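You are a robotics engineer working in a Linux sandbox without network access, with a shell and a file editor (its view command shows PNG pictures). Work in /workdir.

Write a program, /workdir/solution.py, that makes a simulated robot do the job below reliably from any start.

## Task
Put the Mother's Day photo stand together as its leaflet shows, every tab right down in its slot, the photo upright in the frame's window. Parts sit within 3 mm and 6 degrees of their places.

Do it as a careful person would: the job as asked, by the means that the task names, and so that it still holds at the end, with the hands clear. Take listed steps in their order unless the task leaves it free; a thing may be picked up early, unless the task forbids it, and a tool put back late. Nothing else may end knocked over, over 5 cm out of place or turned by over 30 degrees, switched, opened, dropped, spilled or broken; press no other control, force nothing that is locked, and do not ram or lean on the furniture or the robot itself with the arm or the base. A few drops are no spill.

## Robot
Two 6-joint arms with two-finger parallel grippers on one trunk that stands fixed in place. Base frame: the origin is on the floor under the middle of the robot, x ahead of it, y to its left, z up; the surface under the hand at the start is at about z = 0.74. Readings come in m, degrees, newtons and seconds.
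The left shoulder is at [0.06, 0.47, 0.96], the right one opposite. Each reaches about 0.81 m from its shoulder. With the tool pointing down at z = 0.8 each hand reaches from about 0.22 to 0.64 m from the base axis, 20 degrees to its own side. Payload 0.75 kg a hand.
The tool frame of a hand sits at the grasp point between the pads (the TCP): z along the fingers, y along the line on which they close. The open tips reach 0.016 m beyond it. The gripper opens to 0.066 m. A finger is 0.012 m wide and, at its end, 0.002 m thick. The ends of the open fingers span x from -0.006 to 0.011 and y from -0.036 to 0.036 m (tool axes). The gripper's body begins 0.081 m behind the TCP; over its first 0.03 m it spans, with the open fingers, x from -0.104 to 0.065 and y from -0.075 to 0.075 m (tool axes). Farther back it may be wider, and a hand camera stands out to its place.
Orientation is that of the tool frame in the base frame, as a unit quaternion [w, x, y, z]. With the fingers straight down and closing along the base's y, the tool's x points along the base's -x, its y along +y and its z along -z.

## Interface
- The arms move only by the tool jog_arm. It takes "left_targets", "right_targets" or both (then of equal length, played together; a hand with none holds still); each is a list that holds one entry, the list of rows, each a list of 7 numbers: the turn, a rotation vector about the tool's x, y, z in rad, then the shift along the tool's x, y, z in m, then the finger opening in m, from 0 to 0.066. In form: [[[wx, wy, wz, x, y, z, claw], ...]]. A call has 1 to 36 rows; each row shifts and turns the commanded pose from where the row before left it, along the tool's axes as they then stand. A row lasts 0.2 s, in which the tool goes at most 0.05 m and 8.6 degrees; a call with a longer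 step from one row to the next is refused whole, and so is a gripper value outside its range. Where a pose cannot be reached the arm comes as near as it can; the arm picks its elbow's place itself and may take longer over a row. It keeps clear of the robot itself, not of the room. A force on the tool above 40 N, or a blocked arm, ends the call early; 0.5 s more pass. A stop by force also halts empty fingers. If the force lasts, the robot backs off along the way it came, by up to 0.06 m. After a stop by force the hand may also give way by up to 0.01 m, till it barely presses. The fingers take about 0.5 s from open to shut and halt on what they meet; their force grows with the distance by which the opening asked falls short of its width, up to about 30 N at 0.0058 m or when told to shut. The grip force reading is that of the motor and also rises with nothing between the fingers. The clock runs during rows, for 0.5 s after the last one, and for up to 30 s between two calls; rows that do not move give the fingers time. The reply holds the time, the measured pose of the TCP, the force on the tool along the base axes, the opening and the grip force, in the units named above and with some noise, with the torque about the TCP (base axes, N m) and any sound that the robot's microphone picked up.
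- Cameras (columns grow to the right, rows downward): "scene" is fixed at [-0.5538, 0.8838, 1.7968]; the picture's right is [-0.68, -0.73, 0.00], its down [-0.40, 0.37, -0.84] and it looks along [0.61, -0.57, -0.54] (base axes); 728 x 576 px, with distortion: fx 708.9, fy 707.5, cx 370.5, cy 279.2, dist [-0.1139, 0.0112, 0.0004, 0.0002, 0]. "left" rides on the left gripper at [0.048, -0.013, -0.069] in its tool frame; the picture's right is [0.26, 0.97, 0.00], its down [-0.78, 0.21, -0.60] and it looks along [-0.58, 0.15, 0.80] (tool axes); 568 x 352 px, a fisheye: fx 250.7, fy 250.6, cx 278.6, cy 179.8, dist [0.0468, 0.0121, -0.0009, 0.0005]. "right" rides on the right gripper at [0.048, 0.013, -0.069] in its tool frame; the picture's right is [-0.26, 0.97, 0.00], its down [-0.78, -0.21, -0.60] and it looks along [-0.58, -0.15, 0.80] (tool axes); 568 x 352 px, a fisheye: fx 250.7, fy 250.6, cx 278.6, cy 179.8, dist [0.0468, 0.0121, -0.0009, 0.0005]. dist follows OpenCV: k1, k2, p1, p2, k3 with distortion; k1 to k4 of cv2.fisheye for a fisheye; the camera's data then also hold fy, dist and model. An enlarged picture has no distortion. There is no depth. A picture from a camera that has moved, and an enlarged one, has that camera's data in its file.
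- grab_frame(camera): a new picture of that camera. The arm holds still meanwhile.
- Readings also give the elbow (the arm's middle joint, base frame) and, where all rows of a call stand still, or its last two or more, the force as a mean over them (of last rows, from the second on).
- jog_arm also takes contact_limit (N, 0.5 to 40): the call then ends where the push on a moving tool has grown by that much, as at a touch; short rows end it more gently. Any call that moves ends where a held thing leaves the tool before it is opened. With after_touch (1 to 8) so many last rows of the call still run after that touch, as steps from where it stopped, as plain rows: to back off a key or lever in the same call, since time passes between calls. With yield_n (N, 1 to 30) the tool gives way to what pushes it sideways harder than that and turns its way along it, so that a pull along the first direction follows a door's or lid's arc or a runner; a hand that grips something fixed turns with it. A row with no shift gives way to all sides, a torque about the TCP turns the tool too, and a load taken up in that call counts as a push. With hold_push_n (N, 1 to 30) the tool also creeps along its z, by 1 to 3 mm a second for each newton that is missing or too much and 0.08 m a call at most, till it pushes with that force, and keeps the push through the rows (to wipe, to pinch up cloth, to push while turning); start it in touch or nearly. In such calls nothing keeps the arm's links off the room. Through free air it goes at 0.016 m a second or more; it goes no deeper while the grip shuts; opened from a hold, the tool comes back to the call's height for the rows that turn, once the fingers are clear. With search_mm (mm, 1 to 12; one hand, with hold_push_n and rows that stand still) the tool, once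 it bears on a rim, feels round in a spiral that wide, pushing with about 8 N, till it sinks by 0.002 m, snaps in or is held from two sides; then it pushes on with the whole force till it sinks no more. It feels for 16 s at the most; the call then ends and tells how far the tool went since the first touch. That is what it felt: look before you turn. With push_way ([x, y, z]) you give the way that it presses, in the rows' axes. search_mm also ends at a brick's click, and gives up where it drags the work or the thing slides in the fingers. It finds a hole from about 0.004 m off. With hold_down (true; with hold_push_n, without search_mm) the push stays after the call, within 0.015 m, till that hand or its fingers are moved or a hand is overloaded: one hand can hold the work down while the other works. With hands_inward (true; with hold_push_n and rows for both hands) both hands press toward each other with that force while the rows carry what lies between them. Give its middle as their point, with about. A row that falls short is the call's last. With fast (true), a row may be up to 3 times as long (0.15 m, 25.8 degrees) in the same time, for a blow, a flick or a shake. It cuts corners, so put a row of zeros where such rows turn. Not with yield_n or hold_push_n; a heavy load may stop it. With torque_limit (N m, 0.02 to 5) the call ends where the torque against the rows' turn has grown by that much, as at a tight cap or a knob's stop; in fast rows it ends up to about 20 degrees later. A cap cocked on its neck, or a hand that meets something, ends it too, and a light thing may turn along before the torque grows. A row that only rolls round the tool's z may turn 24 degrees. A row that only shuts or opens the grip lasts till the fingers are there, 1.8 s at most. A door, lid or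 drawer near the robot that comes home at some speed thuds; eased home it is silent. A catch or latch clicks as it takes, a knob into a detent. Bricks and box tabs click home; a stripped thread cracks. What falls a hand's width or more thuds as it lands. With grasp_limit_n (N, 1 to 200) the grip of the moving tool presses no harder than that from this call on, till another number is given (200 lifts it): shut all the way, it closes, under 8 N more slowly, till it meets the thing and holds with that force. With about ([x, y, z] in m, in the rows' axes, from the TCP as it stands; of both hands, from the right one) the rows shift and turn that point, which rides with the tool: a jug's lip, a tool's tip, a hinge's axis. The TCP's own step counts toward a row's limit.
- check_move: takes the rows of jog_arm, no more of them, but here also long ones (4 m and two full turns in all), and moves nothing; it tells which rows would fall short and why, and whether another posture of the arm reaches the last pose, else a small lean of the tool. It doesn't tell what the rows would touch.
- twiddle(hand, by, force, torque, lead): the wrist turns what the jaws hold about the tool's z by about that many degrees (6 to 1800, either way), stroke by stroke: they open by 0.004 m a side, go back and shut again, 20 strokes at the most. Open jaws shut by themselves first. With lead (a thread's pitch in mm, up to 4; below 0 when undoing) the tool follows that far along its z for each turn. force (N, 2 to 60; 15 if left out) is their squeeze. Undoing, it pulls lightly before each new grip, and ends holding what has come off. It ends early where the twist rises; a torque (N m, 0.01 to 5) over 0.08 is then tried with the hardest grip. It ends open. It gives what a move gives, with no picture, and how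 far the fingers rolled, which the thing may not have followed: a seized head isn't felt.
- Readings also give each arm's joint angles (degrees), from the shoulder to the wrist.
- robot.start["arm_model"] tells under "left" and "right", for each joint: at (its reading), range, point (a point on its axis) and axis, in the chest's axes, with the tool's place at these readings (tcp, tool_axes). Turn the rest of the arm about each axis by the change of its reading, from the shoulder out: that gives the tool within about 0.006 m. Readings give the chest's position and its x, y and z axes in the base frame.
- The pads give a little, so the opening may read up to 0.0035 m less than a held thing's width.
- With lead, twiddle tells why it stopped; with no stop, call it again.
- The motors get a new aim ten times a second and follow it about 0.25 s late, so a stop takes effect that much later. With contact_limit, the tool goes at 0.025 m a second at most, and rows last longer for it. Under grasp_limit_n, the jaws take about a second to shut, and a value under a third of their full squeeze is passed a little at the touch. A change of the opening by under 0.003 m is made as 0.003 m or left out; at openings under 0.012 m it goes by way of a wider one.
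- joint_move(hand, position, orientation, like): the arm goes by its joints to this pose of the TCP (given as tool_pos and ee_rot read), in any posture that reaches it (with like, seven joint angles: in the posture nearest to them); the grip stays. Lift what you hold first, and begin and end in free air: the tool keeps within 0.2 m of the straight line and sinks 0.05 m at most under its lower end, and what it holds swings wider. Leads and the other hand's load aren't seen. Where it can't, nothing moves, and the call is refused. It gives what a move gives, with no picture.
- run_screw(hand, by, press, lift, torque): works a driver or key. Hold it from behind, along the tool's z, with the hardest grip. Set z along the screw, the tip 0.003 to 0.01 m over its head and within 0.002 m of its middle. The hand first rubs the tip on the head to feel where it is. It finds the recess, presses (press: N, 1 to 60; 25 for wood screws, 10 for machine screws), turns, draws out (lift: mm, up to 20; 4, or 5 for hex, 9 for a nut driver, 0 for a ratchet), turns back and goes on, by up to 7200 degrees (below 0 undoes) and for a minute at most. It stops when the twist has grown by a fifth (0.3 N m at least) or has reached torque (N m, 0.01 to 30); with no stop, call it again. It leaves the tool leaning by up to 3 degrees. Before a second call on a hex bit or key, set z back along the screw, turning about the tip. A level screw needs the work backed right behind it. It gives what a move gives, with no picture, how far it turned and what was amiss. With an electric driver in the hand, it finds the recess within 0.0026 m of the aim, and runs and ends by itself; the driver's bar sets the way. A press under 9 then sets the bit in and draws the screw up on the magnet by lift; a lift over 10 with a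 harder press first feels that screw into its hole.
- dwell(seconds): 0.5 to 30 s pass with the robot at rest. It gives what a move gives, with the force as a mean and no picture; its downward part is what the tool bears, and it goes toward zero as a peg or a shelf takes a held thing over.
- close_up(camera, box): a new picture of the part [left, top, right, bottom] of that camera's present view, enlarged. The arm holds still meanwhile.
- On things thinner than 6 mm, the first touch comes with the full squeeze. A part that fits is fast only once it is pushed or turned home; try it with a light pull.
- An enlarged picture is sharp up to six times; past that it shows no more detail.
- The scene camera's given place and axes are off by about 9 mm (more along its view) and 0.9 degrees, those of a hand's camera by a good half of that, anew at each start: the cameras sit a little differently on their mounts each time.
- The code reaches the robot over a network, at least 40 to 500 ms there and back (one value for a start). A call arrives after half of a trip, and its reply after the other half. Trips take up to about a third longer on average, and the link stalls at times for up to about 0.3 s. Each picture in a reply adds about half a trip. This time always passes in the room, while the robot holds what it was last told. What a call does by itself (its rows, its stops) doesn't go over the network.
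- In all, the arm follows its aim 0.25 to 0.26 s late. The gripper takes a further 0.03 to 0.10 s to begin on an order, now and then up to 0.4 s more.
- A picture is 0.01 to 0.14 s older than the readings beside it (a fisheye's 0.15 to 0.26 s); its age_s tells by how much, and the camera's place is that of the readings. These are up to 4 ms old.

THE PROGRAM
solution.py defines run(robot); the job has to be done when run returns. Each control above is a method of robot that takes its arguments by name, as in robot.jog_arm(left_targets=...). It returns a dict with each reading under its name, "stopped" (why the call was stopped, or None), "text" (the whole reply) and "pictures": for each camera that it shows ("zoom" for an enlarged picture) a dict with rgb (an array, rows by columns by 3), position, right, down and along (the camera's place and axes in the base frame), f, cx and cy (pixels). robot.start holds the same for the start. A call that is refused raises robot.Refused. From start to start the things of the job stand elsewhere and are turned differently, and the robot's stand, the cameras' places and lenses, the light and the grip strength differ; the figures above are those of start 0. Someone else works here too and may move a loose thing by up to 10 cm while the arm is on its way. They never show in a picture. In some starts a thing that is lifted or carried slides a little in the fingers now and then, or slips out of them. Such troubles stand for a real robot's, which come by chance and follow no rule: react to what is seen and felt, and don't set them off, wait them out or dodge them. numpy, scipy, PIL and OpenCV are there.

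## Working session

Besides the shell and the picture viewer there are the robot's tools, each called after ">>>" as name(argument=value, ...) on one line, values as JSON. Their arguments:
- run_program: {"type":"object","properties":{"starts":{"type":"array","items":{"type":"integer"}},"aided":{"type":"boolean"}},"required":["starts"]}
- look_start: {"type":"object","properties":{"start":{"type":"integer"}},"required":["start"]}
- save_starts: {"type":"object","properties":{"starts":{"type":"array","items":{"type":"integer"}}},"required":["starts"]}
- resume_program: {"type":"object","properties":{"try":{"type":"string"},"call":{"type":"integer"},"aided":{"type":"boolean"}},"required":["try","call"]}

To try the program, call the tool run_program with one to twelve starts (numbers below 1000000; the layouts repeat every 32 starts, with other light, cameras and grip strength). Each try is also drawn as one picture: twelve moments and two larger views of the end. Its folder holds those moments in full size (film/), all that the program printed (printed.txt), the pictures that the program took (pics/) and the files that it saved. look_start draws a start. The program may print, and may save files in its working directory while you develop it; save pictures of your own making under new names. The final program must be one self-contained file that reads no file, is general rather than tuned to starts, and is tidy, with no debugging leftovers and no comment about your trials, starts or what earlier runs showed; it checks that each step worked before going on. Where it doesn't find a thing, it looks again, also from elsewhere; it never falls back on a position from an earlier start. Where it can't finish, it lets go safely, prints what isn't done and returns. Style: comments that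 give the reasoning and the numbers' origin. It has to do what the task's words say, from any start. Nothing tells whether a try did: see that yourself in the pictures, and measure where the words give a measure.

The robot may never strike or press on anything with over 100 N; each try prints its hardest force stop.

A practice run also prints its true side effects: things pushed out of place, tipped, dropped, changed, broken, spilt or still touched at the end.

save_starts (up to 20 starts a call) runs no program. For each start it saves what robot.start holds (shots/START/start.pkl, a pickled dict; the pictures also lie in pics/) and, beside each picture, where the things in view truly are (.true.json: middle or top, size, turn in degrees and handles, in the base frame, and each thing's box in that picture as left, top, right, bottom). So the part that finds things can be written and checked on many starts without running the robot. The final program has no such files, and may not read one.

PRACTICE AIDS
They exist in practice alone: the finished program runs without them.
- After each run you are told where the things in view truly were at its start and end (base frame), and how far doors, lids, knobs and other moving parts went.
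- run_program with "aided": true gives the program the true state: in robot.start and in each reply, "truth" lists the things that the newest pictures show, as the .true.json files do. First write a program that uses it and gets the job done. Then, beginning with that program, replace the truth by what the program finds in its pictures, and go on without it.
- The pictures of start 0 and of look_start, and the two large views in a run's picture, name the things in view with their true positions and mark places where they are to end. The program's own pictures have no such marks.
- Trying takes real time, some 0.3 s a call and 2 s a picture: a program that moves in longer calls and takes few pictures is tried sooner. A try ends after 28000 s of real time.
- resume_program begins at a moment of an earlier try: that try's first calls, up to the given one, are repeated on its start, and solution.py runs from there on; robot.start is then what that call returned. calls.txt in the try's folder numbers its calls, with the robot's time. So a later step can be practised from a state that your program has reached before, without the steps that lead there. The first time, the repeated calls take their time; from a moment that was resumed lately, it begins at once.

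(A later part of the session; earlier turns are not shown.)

>>> run_program(starts=[3,4,12,19,21,57], aided=true)

```text
start 3: the program ran to its end; ended at 1518 s after 537 calls; force stops 0; side effects: none; picture: runs/029_start3/film.png
truly, at the start (base frame, m): pocket frame middle [0.587, 0.259, 0.831], turned -90.0 degrees; mounted photo middle [0.504, 0.259, 0.81], turned -90.0 degrees; heart crest middle [0.417, 0.259, 0.779], turned -90.0 degrees; sloping strut middle [0.571, -0.341, 0.799], turned -90.0 degrees; navy dress form middle [0.587, -0.241, 0.84], turned -90.0 degrees; little sun hat middle [0.284, 0.183, 0.755], turned -175.0 degrees; letter m middle [0.497, -0.206, 0.772], turned -90.0 degrees; letter o middle [0.497, -0.336, 0.773], turned -90.0 degrees; letter m middle [0.497, -0.271, 0.772], turned -90.0 degrees; matchbox planter middle [0.343, -0.412, 0.752], turned -172.0 degrees; short paper rose middle [0.307, -0.031, 0.758], turned -4.0 degrees; short paper rose middle [0.368, -0.299, 0.758], turned -8.0 degrees; tall paper rose middle [0.466, -0.199, 0.755], turned -175.0 degrees; photo stand project board middle [0.462, -0.006, 0.753], turned -90.0 degrees; slotted base middle [0.502, -0.006, 0.759], turned -90.0 degrees
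truly, at the end (base frame, m): pocket frame middle [0.587, 0.259, 0.831], turned -90.0 degrees; mounted photo middle [0.504, 0.259, 0.81], turned -90.0 degrees; heart crest middle [0.417, 0.259, 0.779], turned -90.0 degrees; sloping strut middle [0.571, -0.341, 0.799], turned -90.0 degrees; navy dress form middle [0.587, -0.241, 0.84], turned -90.0 degrees; little sun hat middle [0.284, 0.183, 0.755], turned -175.0 degrees; letter m middle [0.497, -0.206, 0.772], turned -90.0 degrees; letter o middle [0.497, -0.336, 0.773], turned -90.0 degrees; letter m middle [0.497, -0.271, 0.772], turned -90.0 degrees; matchbox planter middle [0.472, -0.094, 0.777], turned -90.0 degrees; short paper rose middle [0.472, -0.11, 0.797], turned 29.0 degrees; short paper rose middle [0.472, -0.076, 0.797], turned -90.0 degrees; tall paper rose middle [0.466, -0.2, 0.756], turned -174.0 degrees; slotted base middle [0.502, -0.007, 0.759], turned -90.0 degrees; photo stand project board middle [0.462, -0.006, 0.753], turned -90.0 degrees; photo stand leaflet middle [0.785, 0.044, 0.873], turned -85.0 degrees
en(LOG) > 480: raise SystemError('too long')
                       ^^^^^^^^^^^^^^^^^^^^^^^^^^^^^
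SystemError: too long

537 calls 2070 s, cpu 108

start 4: the program ran to its end; ended at 1047 s after 482 calls; force stops 0; side effects: none; picture: runs/029_start4/film.png
truly, at the start (base frame, m): pocket frame middle [0.587, 0.259, 0.831], turned -90.0 degrees; mounted photo middle [0.504, 0.259, 0.81], turned -90.0 degrees; heart crest middle [0.417, 0.259, 0.779], turned -90.0 degrees; sloping strut middle [0.571, -0.341, 0.799], turned -90.0 degrees; navy dress form middle [0.587, -0.241, 0.84], turned -90.0 degrees; little sun hat middle [0.497, 0.174, 0.757], turned 157.0 degrees; letter m middle [0.497, -0.206, 0.772], turned -90.0 degrees; letter o middle [0.497, -0.336, 0.773], turned -90.0 degrees; letter m middle [0.497, -0.271, 0.772], turned -90.0 degrees; matchbox planter middle [0.299, 0.084, 0.763], turned -38.0 degrees; short paper rose middle [0.608, -0.047, 0.758], turned -149.0 degrees; short paper rose middle [0.624, -0.104, 0.753], turned 96.0 degrees; tall paper rose middle [0.544, -0.206, 0.755], turned -15.0 degrees; photo stand project board middle [0.462, -0.006, 0.753], turned -90.0 degrees; slotted base middle [0.502, -0.006, 0.759], turned -90.0 degrees
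truly, at the end (base frame, m): pocket frame middle [0.587, 0.259, 0.831], turned -90.0 degrees; mounted photo middle [0.502, 0.259, 0.81], turned -90.0 degrees; heart crest middle [0.417, 0.259, 0.779], turned -90.0 degrees; sloping strut middle [0.571, -0.341, 0.799], turned -90.0 degrees; navy dress form middle [0.587, -0.241, 0.84], turned -90.0 degrees; little sun hat middle [0.497, 0.174, 0.757], turned 157.0 degrees; letter m middle [0.497, -0.206, 0.772], turned -90.0 degrees; letter o middle [0.497, -0.336, 0.773], turned -90.0 degrees; letter m middle [0.497, -0.271, 0.772], turned -90.0 degrees; matchbox planter middle [0.472, -0.093, 0.777], turned -89.0 degrees; short paper rose middle [0.472, -0.075, 0.797], turned -149.0 degrees; short paper rose middle [0.344, -0.081, 0.758], turned 61.0 degrees; tall paper rose middle [0.544, -0.206, 0.756], turned -15.0 degrees; photo stand project board middle [0.462, -0.006, 0.753], turned -90.0 degrees; slotted base middle [0.503, -0.006, 0.759], turned -90.0 degrees; photo stand leaflet middle [0.778, -0.003, 0.873], turned -82.0 degrees
en(LOG) > 480: raise SystemError('too long')
                       ^^^^^^^^^^^^^^^^^^^^^^^^^^^^^
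SystemError: too long

482 calls 1700 s, cpu 84

start 12: the program ran to its end; ended at 1355 s after 522 calls; force stops 0; side effects: none; picture: runs/029_start12/film.png
truly, at the start (base frame, m): pocket frame middle [0.637, 0.209, 0.831], turned -90.0 degrees; mounted photo middle [0.554, 0.209, 0.81], turned -90.0 degrees; heart crest middle [0.467, 0.209, 0.779], turned -90.0 degrees; sloping strut middle [0.621, -0.391, 0.799], turned -90.0 degrees; navy dress form middle [0.637, -0.291, 0.84], turned -90.0 degrees; little sun hat middle [0.367, -0.145, 0.757], turned -112.0 degrees; letter m middle [0.547, -0.256, 0.772], turned -90.0 degrees; letter o middle [0.547, -0.386, 0.773], turned -90.0 degrees; letter m middle [0.547, -0.321, 0.772], turned -90.0 degrees; matchbox planter middle [0.405, 0.128, 0.763], turned 110.0 degrees; short paper rose middle [0.507, -0.429, 0.754], turned 171.0 degrees; short paper rose middle [0.378, -0.227, 0.758], turned 98.0 degrees; tall paper rose middle [0.724, -0.442, 0.747], turned 142.0 degrees; photo stand project board middle [0.512, -0.056, 0.753], turned -90.0 degrees; slotted base middle [0.552, -0.056, 0.759], turned -90.0 degrees
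truly, at the end (base frame, m): pocket frame middle [0.637, 0.209, 0.831], turned -90.0 degrees; mounted photo middle [0.554, 0.209, 0.81], turned -90.0 degrees; heart crest middle [0.467, 0.209, 0.779], turned -90.0 degrees; sloping strut middle [0.621, -0.391, 0.799], turned -90.0 degrees; navy dress form middle [0.637, -0.291, 0.84], turned -90.0 degrees; little sun hat middle [0.367, -0.145, 0.757], turned -112.0 degrees; letter m middle [0.547, -0.256, 0.772], turned -90.0 degrees; letter o middle [0.547, -0.386, 0.773], turned -90.0 degrees; letter m middle [0.547, -0.321, 0.772], turned -90.0 degrees; matchbox planter middle [0.523, -0.142, 0.777], turned 90.0 degrees; short paper rose middle [0.522, -0.159, 0.797], turned 152.0 degrees; short paper rose middle [0.522, -0.124, 0.797], turned 74.0 degrees; tall paper rose middle [0.391, -0.056, 0.757], turned 56.0 degrees; photo stand project board middle [0.512, -0.056, 0.753], turned -90.0 degrees; slotted base middle [0.554, -0.054, 0.759], turned -90.0 degrees; photo stand leaflet middle [0.824, -0.133, 0.873], turned -89.0 degrees
en(LOG) > 480: raise SystemError('too long')
                       ^^^^^^^^^^^^^^^^^^^^^^^^^^^^^
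SystemError: too long

522 calls 1887 s, cpu 101

start 19: the program ran to its end; ended at 993 s after 325 calls; force stops 0; side effects: none; picture: runs/029_start19/film.png
truly, at the start (base frame, m): pocket frame middle [0.587, 0.259, 0.831], turned -90.0 degrees; mounted photo middle [0.504, 0.259, 0.81], turned -90.0 degrees; heart crest middle [0.417, 0.259, 0.779], turned -90.0 degrees; sloping strut middle [0.571, -0.341, 0.799], turned -90.0 degrees; navy dress form middle [0.587, -0.241, 0.84], turned -90.0 degrees; little sun hat middle [0.335, 0.086, 0.757], turned -86.0 degrees; letter m middle [0.497, -0.206, 0.772], turned -90.0 degrees; letter o middle [0.497, -0.336, 0.773], turned -90.0 degrees; letter m middle [0.497, -0.271, 0.772], turned -90.0 degrees; matchbox planter middle [0.372, -0.393, 0.761], turned -45.0 degrees; short paper rose middle [0.338, -0.32, 0.758], turned -90.0 degrees; short paper rose middle [0.532, -0.221, 0.758], turned -7.0 degrees; tall paper rose middle [0.333, -0.264, 0.755], turned 2.0 degrees; photo stand project board middle [0.462, -0.006, 0.753], turned -90.0 degrees; slotted base middle [0.502, -0.006, 0.759], turned -90.0 degrees
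truly, at the end (base frame, m): pocket frame middle [0.587, 0.259, 0.831], turned -90.0 degrees; mounted photo middle [0.504, 0.259, 0.81], turned -90.0 degrees; heart crest middle [0.417, 0.259, 0.779], turned -90.0 degrees; sloping strut middle [0.571, -0.341, 0.799], turned -90.0 degrees; navy dress form middle [0.587, -0.241, 0.84], turned -90.0 degrees; little sun hat middle [0.335, 0.086, 0.757], turned -86.0 degrees; letter m middle [0.497, -0.206, 0.772], turned -90.0 degrees; letter o middle [0.497, -0.336, 0.773], turned -90.0 degrees; letter m middle [0.497, -0.271, 0.772], turned -90.0 degrees; matchbox planter middle [0.47, -0.094, 0.777], turned -90.0 degrees; short paper rose middle [0.469, -0.078, 0.797], turned 75.0 degrees; short paper rose middle [0.532, -0.221, 0.758], turned -7.0 degrees; tall paper rose middle [0.333, -0.264, 0.756], turned 3.0 degrees; cardboard base middle [0.561, 0.504, 0.745], turned 102.0 degrees
Stopped, because no grip was found that brings the second short rose to its place.
Not in place: second short rose, tall rose.
325 calls 1509 s, cpu 197

start 21: the program ran to its end; ended at 1137 s after 518 calls; force stops 0; side effects: none; picture: runs/029_start21/film.png
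truly, at the start (base frame, m): pocket frame middle [0.587, 0.259, 0.831], turned -90.0 degrees; mounted photo middle [0.504, 0.259, 0.81], turned -90.0 degrees; heart crest middle [0.417, 0.259, 0.779], turned -90.0 degrees; sloping strut middle [0.571, -0.341, 0.799], turned -90.0 degrees; navy dress form middle [0.587, -0.241, 0.84], turned -90.0 degrees; little sun hat middle [0.597, -0.064, 0.757], turned 7.0 degrees; letter m middle [0.497, -0.206, 0.772], turned -90.0 degrees; letter o middle [0.497, -0.336, 0.773], turned -90.0 degrees; letter m middle [0.497, -0.271, 0.772], turned -90.0 degrees; matchbox planter middle [0.351, -0.401, 0.76], turned -124.0 degrees; short paper rose middle [0.454, -0.245, 0.758], turned -152.0 degrees; short paper rose middle [0.325, -0.329, 0.758], turned 128.0 degrees; tall paper rose middle [0.309, -0.127, 0.754], turned -91.0 degrees; photo stand project board middle [0.462, -0.006, 0.753], turned -90.0 degrees; slotted base middle [0.502, -0.006, 0.759], turned -90.0 degrees; photo stand leaflet middle [0.75, 0.058, 0.873], turned -90.0 degrees
truly, at the end (base frame, m): pocket frame middle [0.587, 0.259, 0.831], turned -90.0 degrees; mounted photo middle [0.5, 0.259, 0.81], turned -90.0 degrees; heart crest middle [0.417, 0.259, 0.779], turned -90.0 degrees; sloping strut middle [0.571, -0.341, 0.799], turned -90.0 degrees; navy dress form middle [0.587, -0.241, 0.84], turned -90.0 degrees; little sun hat middle [0.597, -0.064, 0.757], turned 7.0 degrees; letter m middle [0.497, -0.206, 0.772], turned -90.0 degrees; letter o middle [0.497, -0.336, 0.773], turned -90.0 degrees; letter m middle [0.497, -0.271, 0.772], turned -90.0 degrees; matchbox planter middle [0.47, -0.093, 0.777], turned 90.0 degrees; short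 paper rose middle [0.47, -0.11, 0.797], turned 135.0 degrees; short paper rose middle [0.469, -0.077, 0.797], turned -45.0 degrees; tall paper rose middle [0.469, -0.094, 0.808], turned -90.0 degrees
The photo stand is put together.
518 calls 1839 s, cpu 88

start 57: the program ran to its end; ended at 1220 s after 538 calls; force stops 0; side effects: none; picture: runs/029_start57/film.png
truly, at the start (base frame, m): pocket frame middle [0.587, 0.259, 0.831], turned -90.0 degrees; mounted photo middle [0.504, 0.259, 0.81], turned -90.0 degrees; heart crest middle [0.417, 0.259, 0.779], turned -90.0 degrees; sloping strut middle [0.571, -0.341, 0.799], turned -90.0 degrees; navy dress form middle [0.587, -0.241, 0.84], turned -90.0 degrees; little sun hat middle [0.34, 0.142, 0.757], turned -117.0 degrees; letter m middle [0.497, -0.206, 0.772], turned -90.0 degrees; letter o middle [0.497, -0.336, 0.773], turned -90.0 degrees; letter m middle [0.497, -0.271, 0.772], turned -90.0 degrees; matchbox planter middle [0.405, 0.069, 0.763], turned -139.0 degrees; short paper rose middle [0.316, -0.142, 0.758], turned -28.0 degrees; short paper rose middle [0.314, -0.292, 0.758], turned 95.0 degrees; tall paper rose middle [0.451, -0.208, 0.755], turned 1.0 degrees; photo stand project board middle [0.462, -0.006, 0.753], turned -90.0 degrees; slotted base middle [0.502, -0.006, 0.759], turned -90.0 degrees
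truly, at the end (base frame, m): pocket frame middle [0.587, 0.259, 0.831], turned -90.0 degrees; mounted photo middle [0.505, 0.259, 0.81], turned -90.0 degrees; heart crest middle [0.417, 0.259, 0.779], turned -90.0 degrees; sloping strut middle [0.571, -0.341, 0.799], turned -90.0 degrees; navy dress form middle [0.587, -0.241, 0.84], turned -90.0 degrees; little sun hat middle [0.34, 0.142, 0.757], turned -117.0 degrees; letter m middle [0.497, -0.206, 0.772], turned -90.0 degrees; letter o middle [0.497, -0.336, 0.773], turned -90.0 degrees; letter m middle [0.497, -0.271, 0.772], turned -90.0 degrees; matchbox planter middle [0.473, -0.092, 0.777], turned -90.0 degrees; short paper rose middle [0.473, -0.076, 0.797], turned -88.0 degrees; short paper rose middle [0.472, -0.11, 0.797], turned 180.0 degrees; tall paper rose middle [0.475, -0.094, 0.808], turned 105.0 degrees; cardboard base middle [0.585, 0.493, 0.745], turned 98.0 degrees
The photo stand is put together.
538 calls 1975 s, cpu 91
```

```bash
cd /workdir && for s in 3 4 12 19 21 57; do echo "== $s"; grep -E "ADVANCE|PLAN|CYCLES|IN |TROUBLE|BACK|INSPECT|NUDGE|holding" runs/029_start$s/notes.txt | sed 's/ short rose//;s/ADVANCE/ADV/;s/array//g;s/  */ /g;s/\/[0-9.]*//g;s/^\[[0-9]*\] holding/h/;s/\b0\././g' | cut -c1-110 | tr '\n' ';' | cut -c1-2300; echo; done
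```

```text
== 3
[53] ADV planter ;[63] PLAN planter .80 [('right', .054, ([ .79, . , -.61]))];[87] IN planter 1;[92] ADV first ;[103] PLAN first .71 [('right', .018000000000000002, ([ .92, . , -.38]))];[140] CYCLES 19.2 19.4 19.4 19.6 18.6 18.8 19.0 19.2 19.2 19.4;h 1.54 19.60;h 1.35 19.60;[161] IN first 1;h EMPTY -1.90;[167] ADV second ;[178] PLAN second .64 [('right', .018000000000000002, ([-.61, . , -.79]))];[216] CYCLES 18.6 19.0 19.2 19.2 19.4 19.4 19.6 19.6 18.8 18.8;h -.09 19.00;[220] BACK OUT the second is not between the fingers;h -.10 19.00;h EMPTY -1.69;[225] TROUBLE the second is not between the fingers;[235] INSPECT [];[235] ADV second ;[244] PLAN second .76 [('right', .018000000000000002, ([ .71, . , -.71]))];[282] CYCLES 19.2 19.4 19.4 19.6 18.6 18.8 19.0 19.2 19.2 19.4;h .46 19.40;h -.05 19.40;[289] BACK OUT the second is not between the fingers;h -.01 19.40;h EMPTY -2.76;[294] TROUBLE the second is not between the fingers;[304] INSPECT [];[304] ADV second ;[375] TROUBLE the second is nowhere to be seen;[385] INSPECT [];[385] ADV second ;[452] TROUBLE the second is elsewhere;[461] INSPECT [];[461] ADV second ;[471] PLAN second .49 [('right', .018000000000000002, ([ .26, . , -.97]))];[509] CYCLES 19.2 19.4 19.6 19.6 18.6 18.8 19.0 19.2 19.4 19.6;h 1.93 18.60;h .62 18.60;[531] IN second 1;h EMPTY -2.61;

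== 4
[53] ADV planter ;[64] PLAN planter 1.24 [('right', .024, ([ . , .5 , -.87]))];[127] IN planter 7;[132] ADV first ;[144] PLAN first 9.74 [('right', .018000000000000002, ([-1., ., -.])), ('right', .018000000000000002, ([-.5 , ;[181] CYCLES 18.9 18.9 19.2 18.6 18.6 18.3! 19.2 19.2 19.5 19.2;h .66 19.20;h EMPTY -2.65;[194] ADV first ;[204] PLAN first .66 [('right', .018000000000000002, ([-.61, . , -.79]))];[244] CYCLES 19.2 19.2 19.5 19.5 18.9 18.9 19.2 19.2 19.5 19.5;h -.05 18.60;[248] BACK OUT the first is not between the fingers;h -.05 18.60;h EMPTY -2.43;[253] TROUBLE the first is not between the fingers;[263] INSPECT [];[263] ADV first ;[272] PLAN first .71 [('right', .018000000000000002, ([ .79, . , -.61]))];[309] CYCLES 18.9 18.9 19.2 19.2 19.5 19.5 19.5 18.9 19.2 19.2;h .75 19.50;h .33 19.50;h .55 19.20;[344] IN first 2;h EMPTY -1.22;[350] ADV second ;[363] PLAN second 7.27 [('right', .018000000000000002, ([.79, . , .61])), ('right', .018000000000000002, ([-.8;[403] CYCLES 19.5 19.5 18.6 18.9 19.2 19.2 19.2 19.5 19.5 19.5;h .59 18.90;h EMPTY -3.28;[416] ADV second ;[426] PLAN second .72 [('right', .018000000000000002, ([-.92, . , -.38]))];[463] CYCLES 18.9 19.2 19.2 19.5 19.5 18.6 18.9 18.9 19.2 19.2;h .01 19.50;[467] BACK OUT the second is not between the fingers;h .02 19.50;h EMPTY -2.59;[472] TROUBLE the second is not between the fingers;[482] INSPECT [];

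== 12
[105] ADV planter ;[116] PLAN planter 1.96 [('right', .054, ([ .79, . , -.61]))];[145] IN planter 1;[150] ADV first ;[161] PLAN first .70 [('right', .018000000000000002, ([ .87, . , -.5 ]))];[198] CYCLES 19.2 19.2 19.4 19.6 18.7 18.9 19.0 19.2 19.4 19.5;h 1.77 18.70;h .98 18.70;[219] IN first 1;h EMPTY -2.46;[225] ADV second ;[237] PLAN second .98 [('right', .018000000000000002, ([ .92, . , -.38]))];[274] CYCLES 18.9 19.1 19.2 19.2 19.5 19.5 18.9 18.9 19.0 19.2;h 1.86 19.20;h .35 19.20;[296] IN second 1;h EMPTY .00;[302] ADV second ;[375] TROUBLE the second is elsewhere;[384] INSPECT [];[384] ADV second ;[393] PLAN second 2.43 [('right', .018000000000000002, ([-.87, . , -.5 ]))];[431] CYCLES 19.6 18.9 19.1 19.4 19.5 19.6 18.9 19.0 19.1 19.2;h 1.72 19.40;h 1.12 19.40;[453] IN second 1;h EMPTY -1.27;[459] ADV tall rose ;[471] PLAN tall rose 6.25 [('right', .018000000000000002, ([-.92, . , .38])), ('right', .018000000000000002, (;[508] CYCLES 19.6 18.9 19.0 19.2 19.4 19.5 18.7! 18.9 19.2 19.4;h .65 19.50;h EMPTY -2.17;

== 19
[54] ADV planter ;[63] PLAN planter .66 [('right', .024, ([ . , .26, -.97]))];[90] IN planter 2;[95] ADV first ;[106] PLAN first 1.59 [('right', .018000000000000002, ([ .97, . , -.26]))];[143] CYCLES 19.2 19.4 19.4 18.9 18.9 19.2 19.4 19.7 18.9 19.2;h 1.18 19.20;h .83 19.20;[164] IN first 1;h EMPTY -2.24;[170] ADV second ;[183] PLAN second inf [];[183] TROUBLE no grip was found that brings the second to its place;[193] INSPECT [];[193] ADV second ;[204] PLAN second inf [];[204] TROUBLE no grip was found that brings the second to its place;[214] INSPECT [];[214] ADV second ;[225] PLAN second inf [];[225] TROUBLE no grip was found that brings the second to its place;[235] INSPECT [];[235] ADV second ;[246] PLAN second inf [];[246] TROUBLE no grip was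 found that brings the second to its place;[255] INSPECT [];[255] ADV second ;[266] PLAN second inf [];[266] TROUBLE no grip was found that brings the second to its place;[276] INSPECT [];[276] ADV second ;[286] PLAN second inf [];[286] TROUBLE no grip was found that brings the second to its place;[295] INSPECT [];[295] ADV second ;[305] PLAN second inf [];[305] TROUBLE no grip was found that brings the second to its place;[314] INSPECT [];[314] ADV second ;[323] PLAN second inf [];[323] TROUBLE no grip was found that brings the second to its place;

== 21
[51] ADV planter ;[60] PLAN planter .38 [('right', .024, ([ . , .38, -.92]))];[83] IN planter 1;[88] ADV first ;[100] PLAN first 2.06 [('right', .018000000000000002, ([ .97, . , -.26]))];[135] CYCLES 19.8 18.6! 20.5 20.7 20.9 20.9 18.4! 18.4! 18.9! 20.9;h 1.24 18.40;h .63 18.40;[156] IN first 1;h EMPTY -.16;[162] ADV second ;[173] PLAN second .58 [('right', .018000000000000002, ([ .79, . , -.61]))];[211] CYCLES 19.1 19.3 19.6 18.6 18.9 19.1 19.1 19.3 19.6 18.6;h 1.68 18.90;h .76 18.90;h -.00 18.90;[232] BACK OUT the second is not between the fingers;h -.03 18.90;h EMPTY -.11;[237] TROUBLE the second is not between the fingers;[249] INSPECT [];[249] ADV second ;[258] PLAN second .73 [('right', .018000000000000002, ([-.71, . , -.71]))];[295] CYCLES 19.1 19.3 19.1 19.3 19.6 18.6 19.1 19.1 19.3 19.3;h -.07 19.60;[299] BACK OUT the second is not between the fingers;h .02 19.60;h EMPTY -2.42;[304] TROUBLE the second is not between the fingers;[314] INSPECT [];[314] ADV second ;[323] PLAN second 1.71 [('right', .018000000000000002, ([ .97, . , -.26]))];[361] CYCLES 19.3 19.3 19.6 19.6 18.6 18.9 18.9 19.1 19.1 19.3;h .74 19.30;h .49 19.30;h 1.45 19.30;[395] IN second 2;h EMPTY -2.13;[401] ADV tall rose ;[412] PLAN tall rose .65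 [('right', .018000000000000002, ([ .92, . , -.38]))];[449] CYCLES 19.1 19.3 19.3 19.6 18.9 18.9 19.1 19.3 19.3 19.6;h .98 18.60;h .70 18.60;h .56 18.90;h .90 18.90;[499] IN tall rose 3;h EMPTY -.69;[517] INSPECT [];

== 57
[51] ADV planter ;[64] PLAN planter .43 [('right', .024, ([ . , -.61, -.79]))];[124] IN planter 5;[129] ADV first ;[140] PLAN first 1.01 [('right', .018000000000000002, ([ .92, . , -.38]))];[177] CYCLES 19.1 19.4 19.4 19.4 18.8 18.8 19.1 19.1 19.4 19.4;h 1.30 19.70;h .45 19.70;h .64 19.70;[217] IN first 2;h EMPTY -.79;[223] ADV first ;[234] PLAN first 4.55 [('right', .018000000000000002, ([ .99, . , -.13]))];[272] CYCLES 18.8 19.1 19.1 19.1 19.4 19.4 18.6 18.8 19.1 19.1;h 1.20 19.10;h .62 19.10;[298] IN first 1;h EMPTY -.96;[304] ADV second ;[315] PLAN second .64 [('right', .018000000000000002, ([ .87, . , -.5 ]))];[353] CYCLES 19.1 19.4 19.4 19.7 18.8 19.1 19.4 19.7 18.8 18.8;h 1.88 19.10;h .34 19.10;[373] IN second 1;h EMPTY -.97;[379] ADV tall rose ;[391] PLAN tall rose .69 [('right', .018000000000000002, ([-.87, . , -.5 ]))];[429] CYCLES 18.8! 18.8 19.1 19.4 19.4 19.4 19.4 18.6 18.8 19.1;h -.00 19.10;[433] BACK OUT the tall rose is not between the fingers;h .01 19.10;h EMPTY -2.49;[438] TROUBLE the tall rose is not between the fingers;[449] INSPECT [];[449] ADV tall rose ;[458] PLAN tall rose 1.23 [('right', .018000000000000002, ([ .99, . , -.13]))];[496] CYCLES 18.8 19.1 19.1 19.4 19.4 18.6 18.8 19.1 19.1 19.4;h .79 19.40;h .82 19.40;[518] IN tall rose 1;h EMPTY -.53;[536] INSPECT [];
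```

```bash
cd /workdir && wc -l src/*.py && cat src/p7_job.py
```

```text
    18 src/e1.py
    24 src/e2.py
    18 src/e3.py
    32 src/e4.py
    22 src/e5.py
    25 src/e6.py
    65 src/exp2.py
    20 src/exp_lib.py
    24 src/kin0.py
    86 src/p0_head.py
   171 src/p1_shapes.py
   228 src/p2_kit.py
   444 src/p3_vision.py
   332 src/p4_arm.py
   136 src/p5_plan.py
   261 src/p6_bench.py
   403 src/p7_job.py
    23 src/x1.py
    21 src/x2.py
    23 src/x3.py
    42 src/x4.py
     6 src/x5.py
    68 src/z_dev.py
  2492 total


# ---------------------------------------------------------------- the job

class Carry:
    """Does one leg of a plan."""

    def __init__(self, bench, part, leg):
        self.bench, self.part, self.kind, self.leg = bench, part, part.kind, leg
        self.arm, self.watcher = leg.arm, bench.other(leg.arm)
        self.source = part.socket or Socket(MAT, part.pose)
        self.head_for(leg.socket, leg.end)

    def head_for(self, socket, station):
        self.socket, self.station, self.turn = socket, station, station.turn @ inv(self.leg.start.turn)
        self.depth, self.watching = min(self.kind.carry, socket.depth), False

    def do(self):
        self.approach()
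        try:
            self.grasp()
            self.arm.glide(shift(Z * self.kind.rise) @ self.arm.tool, step=0.004)
            self.check_hold()
            self.put()
        except Trouble:
            note('BACK OUT', __import__('sys').exc_info()[1])  #D
            for grip in self.kind.grips:  # so that the next plan differs
                grip.cost += 2 * (grip.tool[:3, 2] @ self.leg.grip.tool[:3, 2] > np.cos(10 * DEG))
            self.back_out()
            raise

    def approach(self):
        bench, part, arm, start = self.bench, self.part, self.arm, self.leg.start
        bench.park(self.watcher)
        if clearance(arm.bodies(opening=WIDE_OPEN)[:4], bench.obstacles(arm)) < 5 * MM:
            bench.park(arm)
        for opening in WIDE_OPEN, start.opening:  # the fingers go by whole mm, and small changes are left out
            arm.drive.set_fingers(opening, 1)
        bench.go_to(arm, shift(start.away) @ part.pose @ start.turn @ self.leg.grip.tool)
        seen = bench.measure(part, [bench.look(arm)], spread(1.5, 0.3) if part.socket else level_spread(3, 2))
        # From here the fingers hide much of it, so the doubt is acted on only once.
        part.doubted, part.socket = seen is False and not part.doubted, None
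        if part.doubted:
            raise Trouble(f'the {part.name} is not where it was')

    def descend(self):
        part, arm, start, grip = self.part, self.arm, self.leg.start, self.leg.grip
        for share in (0.7, 0.4, 0):  # each stage teaches the drive its lags for the next
            arm.glide(shift(start.away * share) @ part.pose @ start.turn @ grip.tool)
        note('pick', step_of(inv(part.pose @ start.turn @ grip.tool) @ arm.tool) / UNITS)  #D

    def grasp(self):
        part, arm, start, grip = self.part, self.arm, self.leg.start, self.leg.grip
        part.visited.append(self.source)
        self.descend()
        self.shut()
        # The pads centre and square the part; only its turn and shift along them stay.
        tip = start.turn @ grip.tool @ shift(FINGERTIP)
        off = step_of(inv(arm.tool @ shift(FINGERTIP)) @ part.pose @ tip) * (0, 1, 0, 1, 0, 1)
        arm.held, arm.hold = part, shift(FINGERTIP) @ motion(off) @ inv(tip)

    def shut(self):
        drive, grip = self.arm.drive, self.leg.grip
        if grip.light:
            drive.pinch(grip.shut)
        else:
            drive.set_fingers(grip.shut)
            self.check_hold()
        note('shut', drive.width / MM, grip.width / MM, drive.squeeze, drive.reply['stopped'] or '')  #D

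    def holding(self):
        """Empty fingers either meet, or get to the opening asked and press on nothing. A light grip is lost in the
        motor's friction, though, so then the hand's own camera has to show the part's colours."""
        bench, drive, grip = self.bench, self.arm.drive, self.leg.grip
        if grip.light:
            self.miss()
            view = bench.look(self.arm)
            score, = Evidence(view, view.pictures[0], bench.things()).score(self.part.shape, self.part.pose[None])
            note('holding', score, drive.width / MM)  #D
            return score > 0.15
        return drive.squeeze > 1.2 and max(grip.width - 6 * MM, 0.5 * MM) < drive.width < grip.width + 2.5 * MM

    def check_hold(self):
        if not self.holding():
            raise Trouble(f'the {self.part.name} is not between the fingers')

    def aim(self, sunk, aside=0.0, lean=0.0):
        """The tool's pose that has the part so deep in the socket."""
        return shift(-X * aside) @ self.socket.pose(sunk) @ pose(rot(X * lean)) @ self.turn @ inv(self.arm.hold)

    def miss(self):
        """The part's turn and shift from where it is about to go in."""
        if self.arm.held:
            self.part.put(self.arm.tool @ self.arm.hold)
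        return step_of(inv(self.socket.pose()) @ self.part.pose @ inv(self.turn))

    def sunk(self):
        return -self.miss()[5]

    def views(self, count):
        """The watcher's views of the part's lower end and of the socket, each from another side."""
        bench, part, arm, mouth, views = self.bench, self.part, self.arm, self.socket.pose(), []
        self.miss()
        end = part.shape.dots[part.shape.dots[:, 2] < 0.012]
        end = end[::len(end) // 20 + 1]
        shown = np.r_[apply(part.pose, part.shape.corners.clip(None, (1, 1, 0.075))),
                      mouth[:3, 3] + np.r_[np.eye(3), -np.eye(3)] * 0.025]
        for _ in range(count):
            if views or not self.watching:
                last = self.aim(self.depth)
                ahead = [body for tool in (shift(self.station.away) @ last, last) for body in arm.bodies(arm.reach(tool))]
                bench.watch(self.watcher, [apply(part.pose, end), apply(mouth, end * (1, 1, 0))], ahead, views)
                self.watching = True
            views.append(bench.look(self.watcher, shown))
        note('views', *[((view.pose - mouth)[:3, 3] / MM).round() for view in views])  #D
        return views

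    def sight(self, count):
        """Measures the part against what it goes into, and tells whether both were seen."""
        bench, part, arm, host = self.bench, self.part, self.arm, self.socket.host
        views = self.views(count)
        close = [View(view.pictures[1:], view.pose, view.robot_parts) for view in views]
        seen = host is MAT or bench.measure(bench.base, views, level_spread(1.5, 3))
        if host not in (MAT, bench.base):
            seen = bench.measure(host, views, spread(1, 0.4))
        for view in close:  # makes each close-up true right at the socket
            bench.find_camera(view, BOARD if host is MAT else [host], spread(0.03, 0.3))
        if arm.held:
            sway = 1.5 if self.kind.round else 0.5  # flat faces square a part in the pads
            doubt = spread(np.array([sway, 3, sway]), np.array([2, 0.7, 2]))
            found = any(bench.measure(part, close, doubt * wider, arm.tool @ shift(FINGERTIP)) for wider in (1, 8))
            arm.hold = inv(arm.tool) @ part.pose
        else:
            found = bench.measure(part, close, IN_SOCKET)
        note('seen', seen, found, self.miss() / UNITS)  #D
        return seen and found

    def sink(self, depth, stride=0.0035):
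        """Lowers the part stride by stride, as long as it follows. The soft joints then press with no more than
        1 to 2 N for each mm of the stride."""
        while (sunk := self.sunk()) < depth:
            # Pushing it sideways would only drag the base.
            by = self.socket.pose()[:3, :3] @ [*self.miss()[3:5], -min(sunk + stride, depth + 0.004)]
            aim = shift(by) @ self.aim(0)
            self.arm.glide(aim, step=max(stride / 12, 0.0015), touching=True)
            note('  sink', self.miss() / UNITS, self.arm.drive.force)  #D
            if self.sunk() < sunk + MM and self.kind is PLANTER:
                # Its foot is a step narrower; rubbed round, it drops off that step.
                rounds = [shift([*way, 0]) @ aim for radius in (1, 2) for way in circle(radius * MM, 7)]
                self.arm.drive.follow(self.arm.reach(np.array(rounds + [aim])), None)
                note('  rub', self.miss() / UNITS, self.arm.drive.force)  #D
            if self.sunk() < sunk + MM:
                return False
        return True

    def peck(self):
        """Tries the socket once. The hand lands some 0.6 mm off, anew each time, and a slot has 0.2 mm of play, so
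        this takes a few goes."""
        # A wide tab goes in by one corner first, which then turns the rest into line.
        arm, lean = self.arm, 1.2 * DEG * (self.kind in (FRAME, PHOTO, CREST))
        arm.glide(self.aim(-0.004, lean=lean), step=0.002)
        near = self.miss()  #D
        arm.glide(self.aim(0.003, lean=lean), step=0.0015, touching=True)
        note('near', near[3:] / MM, 'peck', self.miss() / UNITS, arm.drive.force)  #D
        inside = self.sunk() > 0.5 * MM and self.sink(0.004)
        if inside and self.kind.round:  # it may have given way in the fingers instead
            inside = self.sight(1) and self.sunk() > 0.002 and norm(self.miss()[3:5]) < 0.003
        if not inside:
            arm.glide(shift(Z * (0.004 + max(self.sunk(), 0))) @ arm.tool, self.aim(-0.010), step=0.004)
        return inside

    def put(self):
        part, arm = self.part, self.arm
        self.bench.go_to(arm, self.aim(-0.025, 2 * self.kind.aside))
        arm.glide(self.aim(-0.012, self.kind.aside / 2), step=0.004)
        part.visited.append(self.socket)
        if self.depth:
            self.insert()
        else:
            arm.glide(self.aim(-0.004), step=0.002)
            arm.glide(self.aim(0), step=0.002, touching=True)
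        self.release()
        part.put(self.socket.seat @ self.turn)
        part.settle()  # for now, so that it goes along if the base is seen to have slid
        seen = False
        try:
            seen = self.depth and self.sight(1)
            part.settle()
        finally:
            part.socket = part.socket if seen else None

    def insert(self):
        for attempt in range(30):
            self.check_hold()
            if (attempt % 2 == 0 or self.kind.round) and not any(self.sight(2) for _ in range(3)):
                raise Trouble(f'the {self.part.name} or its place is not to be seen')
            if self.peck():
                self.sink(self.depth - MM, 0.1)
                note('IN', self.part.name, attempt + 1)  #D
                return
        raise Trouble(f'the {self.part.name} does not go in')

    def release(self):
        arm = self.arm
        arm.drive.relax()
        arm.drive.set_fingers(self.station.opening)
        arm.held = None
        arm.glide(shift(self.station.away) @ arm.tool, step=0.004)

    def back_out(self):
        """After trouble: puts the part back if it is still in the fingers, and gets the open hand clear."""
        arm = self.arm
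        if not (arm.held and self.holding()):
            self.miss()
            self.station = self.leg.start
            return self.release()
        try:
            if norm(self.miss()[3:5]) < 0.03 and self.sunk() > -0.02:
                arm.glide(shift(Z * (0.025 + self.sunk())) @ arm.tool, step=0.004)
            self.bench.park(self.watcher)
            self.head_for(self.source, self.leg.start)
            self.put()
        finally:
            if arm.held:
                self.set_down()

    def set_down(self):
        """The last resort: lowers the part till it all but touches whatever is under it, and lets go."""
        arm, obstacles = self.arm, self.bench.obstacles(self.arm)
        postures = arm.true.joints(line(arm.tool, shift(-Z * 0.4) @ arm.tool, step=0.003))
        path = itertools.takewhile(lambda joints: leeway(joints) > 0 and clearance(arm.loaded(joints), obstacles) > 0,
                                   postures)
        with contextlib.suppress(Trouble):
            arm.drive.follow([arm.joints, *path], None)
        self.miss()
        self.release()


class Slide(Carry):
    """A leg on which the part stays on the table."""

    def ends(self):
        return [at @ station.turn @ self.leg.grip.tool
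                for at, station in ((self.part.pose, self.leg.start), (self.socket.seat, self.leg.end))]

    def do(self):
        self.leg.start.opening = self.leg.end.opening = self.leg.grip.width + 5 * MM
        self.approach()
        try:
            self.descend()
            if self.kind not in BY_THE_STEM:
                self.shut()
            self.arm.glide(self.ends()[1], step=0.003, touching=True)
            self.part.put(self.socket.seat)
        finally:
            self.release()


class Job(Bench):
    """Chooses the moves and puts them in order."""

    def plan(self, part):
        obstacles = self.things(part)
        return Plan(part, stops_for(part, self.parts, obstacles), self.arms, obstacles)

    def plan_ahead(self, part, wait=False):
        """A plan for a part whose turn is still to come. Either it is set aside now, or it is left to `wait` till
        the parts before it stand, which may then be some mm off."""
        turn, twins = self.parts.index(part), kit()
        for index, (twin, real) in enumerate(zip(twins, self.parts)):
            twin.put(twin.home.seat if 0 < index < turn else real.pose)
            twin.known = index != turn and (real.known or index < turn)
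        later = BOARD + self.room + [twin for twin in twins if twin.known]
        off = [Body(twin.name, twin.shape, spot(6, y, 0) @ twin.pose) for twin in twins[1:turn] for y in (-6, 6)]
        first = later + off if wait else self.things(part)
        return Plan(twins[turn], stops_for(part, twins, first + later), self.arms, first, later, direct=wait)

    def slide(self, part, kind, goal, obstacles):
        """A way to slide the part to a pose with the grips of this kind, or None."""
        for leg in Plan(Part(part.name, kind, Socket(MAT, goal), Socket(MAT, part.pose)), [], self.arms, obstacles).legs:
            move = Slide(self, part, leg)
            path = leg.arm.true.joints(line(*move.ends(), step=0.004))
            if leeway(path).min() > 0 and np.abs(np.diff(path, axis=0)).max(initial=0) < 20 * DEG and all(
                    clearance(leg.arm.bodies(joints, leg.grip.width + 5 * MM), obstacles, MM) > 0 for joints in path):
                return move
        return None

    def nudge(self, part, planner):
        """A way to slide and turn a rose that can't be gripped as it lies, or None. Small moves are tried first."""
        start, obstacles, best = part.pose, self.things(part), (np.inf, None)
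        bloom = shift(apply(start, Z * (part.shape.high[2] - 0.009)))

        def room(at):
            return clearance([Body(part.name, part.shape, shift(Z * 2 * MM) @ at)], obstacles, 0)

        for size in np.linspace(0.3, 1, 80) if part.kind in BY_THE_STEM else ():
            step = self.random.uniform(-size, size, 6) * (0, 0, 80 * DEG, 0.06, 0.06, 0)
            step[3:] *= np.sign(step[3:] @ rot(step[:3] / 2) @ start[:3, 2])  # open fingers can't pull on the stem
            way = [bloom @ motion(step * share) @ inv(bloom) @ start for share in np.linspace(0, 1, 9)]
            if best[0] > 2 + 6 * size and min(map(room, way)) > room(start) - MM:
                part.put(way[-1])
                cost = planner(part).cost
                part.put(start)
                if cost < best[0] and (move := self.slide(part, BY_THE_STEM[part.kind], way[-1], obstacles)):
                    best = cost, move
                    note('NUDGE', part.name, cost, step / UNITS, move.arm.side, move.ends()[0][2, :3])  #D
        return best[1]

    def next_move(self, part, planner):
        plan = planner(part)
        note('PLAN', part.name, plan.cost, [(leg.arm.side, leg.grip.width, leg.grip.tool[:3, 2]) for leg in plan.legs])  #D
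        if plan.legs:
            return Carry(self, part, plan.legs[0])
        if part.kind is STRUT and norm(self.base.pose[:2, 3]) < 0.015:  # its slot is the farthest
            return self.draw_base()
        return self.nudge(part, planner)

    def cornered(self, part):
        """Whether a loose part had better be moved into the open now, before the stand is in the way."""
        if not part.known or part.socket or part.tries > 3 or part.home in part.visited:
            return False
        waiting = self.plan_ahead(part, wait=True).cost
        return waiting > 3 and self.plan_ahead(part).cost + 0.5 <= waiting

    def choose(self, part, twin):
        """Of two like parts that lie loose, the one that is easier to get at goes first."""
        cost, poses = self.plan(part).cost, (part.pose, twin.pose)
        for order in poses[::-1], poses:
            part.put(order[0])
            twin.put(order[1])
            if order is poses or self.plan(part).cost < cost - 2:
                return

    def draw_base(self):
        """A way to slide the base 3 cm toward the right shoulder, by the rim of the planter's pocket, or None."""
        base = self.base
        others = [body for body in self.things(base) if body.high[2] > (MAT_TOP + 1) * MM]
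        toward = unit((self.arms[1].true.shoulder[:3, 3] - base.middle) * (1, 1, 0)) * 0.03
        goal = max((shift(rot(Z * angle * DEG) @ toward) @ base.pose for angle in (0, -20, 20, 40)),
                   key=lambda at: clearance([Body('base', base.shape, at)], others))
        floor = Body('floor', base.shape, shift(-Z * POCKET * MM) @ base.pose)
        return self.slide(base, BASE_RIM, goal, others + [floor])

    def unfinished(self):
        return [part for part in self.parts[1:] if part.socket is not part.home]

    def advance(self):
        """Makes one move, with the first part that isn't home unless a later one has to be set aside."""
        first, *later = self.unfinished()
        for twin in later:
            if twin.kind is first.kind and all(part.known and not part.visited for part in (first, twin)):
                self.choose(first, twin)
        part = next(filter(self.cornered, later), first)
        part.tries += 1
        note('ADVANCE', part.name, 'ASIDE' * (part is not first))  #D
        if not part.socket:
            self.locate(part)
        if part.socket is not part.home:
            move = self.next_move(part, self.plan if part is first else self.plan_ahead)
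            if not move:
                raise Trouble(f'no grip was found that brings the {part.name} to its place')
            move.do()
            if move.part is self.base:
                self.inspect()

    def assemble(self):
        self.find_room()
        for _ in range(2):
            if missing := [part for part in self.parts if not part.known]:
                self.find(missing, self.survey())
        failures = 0
        for _ in range(60):  # about three times the moves that it takes
            checkpoint(self)  #D
            try:
                if failures:
                    self.inspect()
                self.advance()
                if not self.unfinished():
                    self.inspect()
                failures = 0
            except Trouble:
                note('TROUBLE', __import__('sys').exc_info()[1])  #D
                failures += 1
                if failures == 8:
                    raise
            if not self.unfinished():
                return
        raise Trouble('the parts do not stay in their places')


def run(robot):
    job = Job(robot)
    try:
        job.assemble()
    except (Trouble, robot.Refused) as trouble:
        print(f'Stopped, because {trouble}.')
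    for arm in job.arms:
        try:
            job.park(arm)
        except (Trouble, robot.Refused) as trouble:
            print(f'Not drawn back, because {trouble}.')
    left = [part.name for part in job.unfinished()]
    print(f"Not in place: {', '.join(left)}." if left else 'The photo stand is put together.')
```

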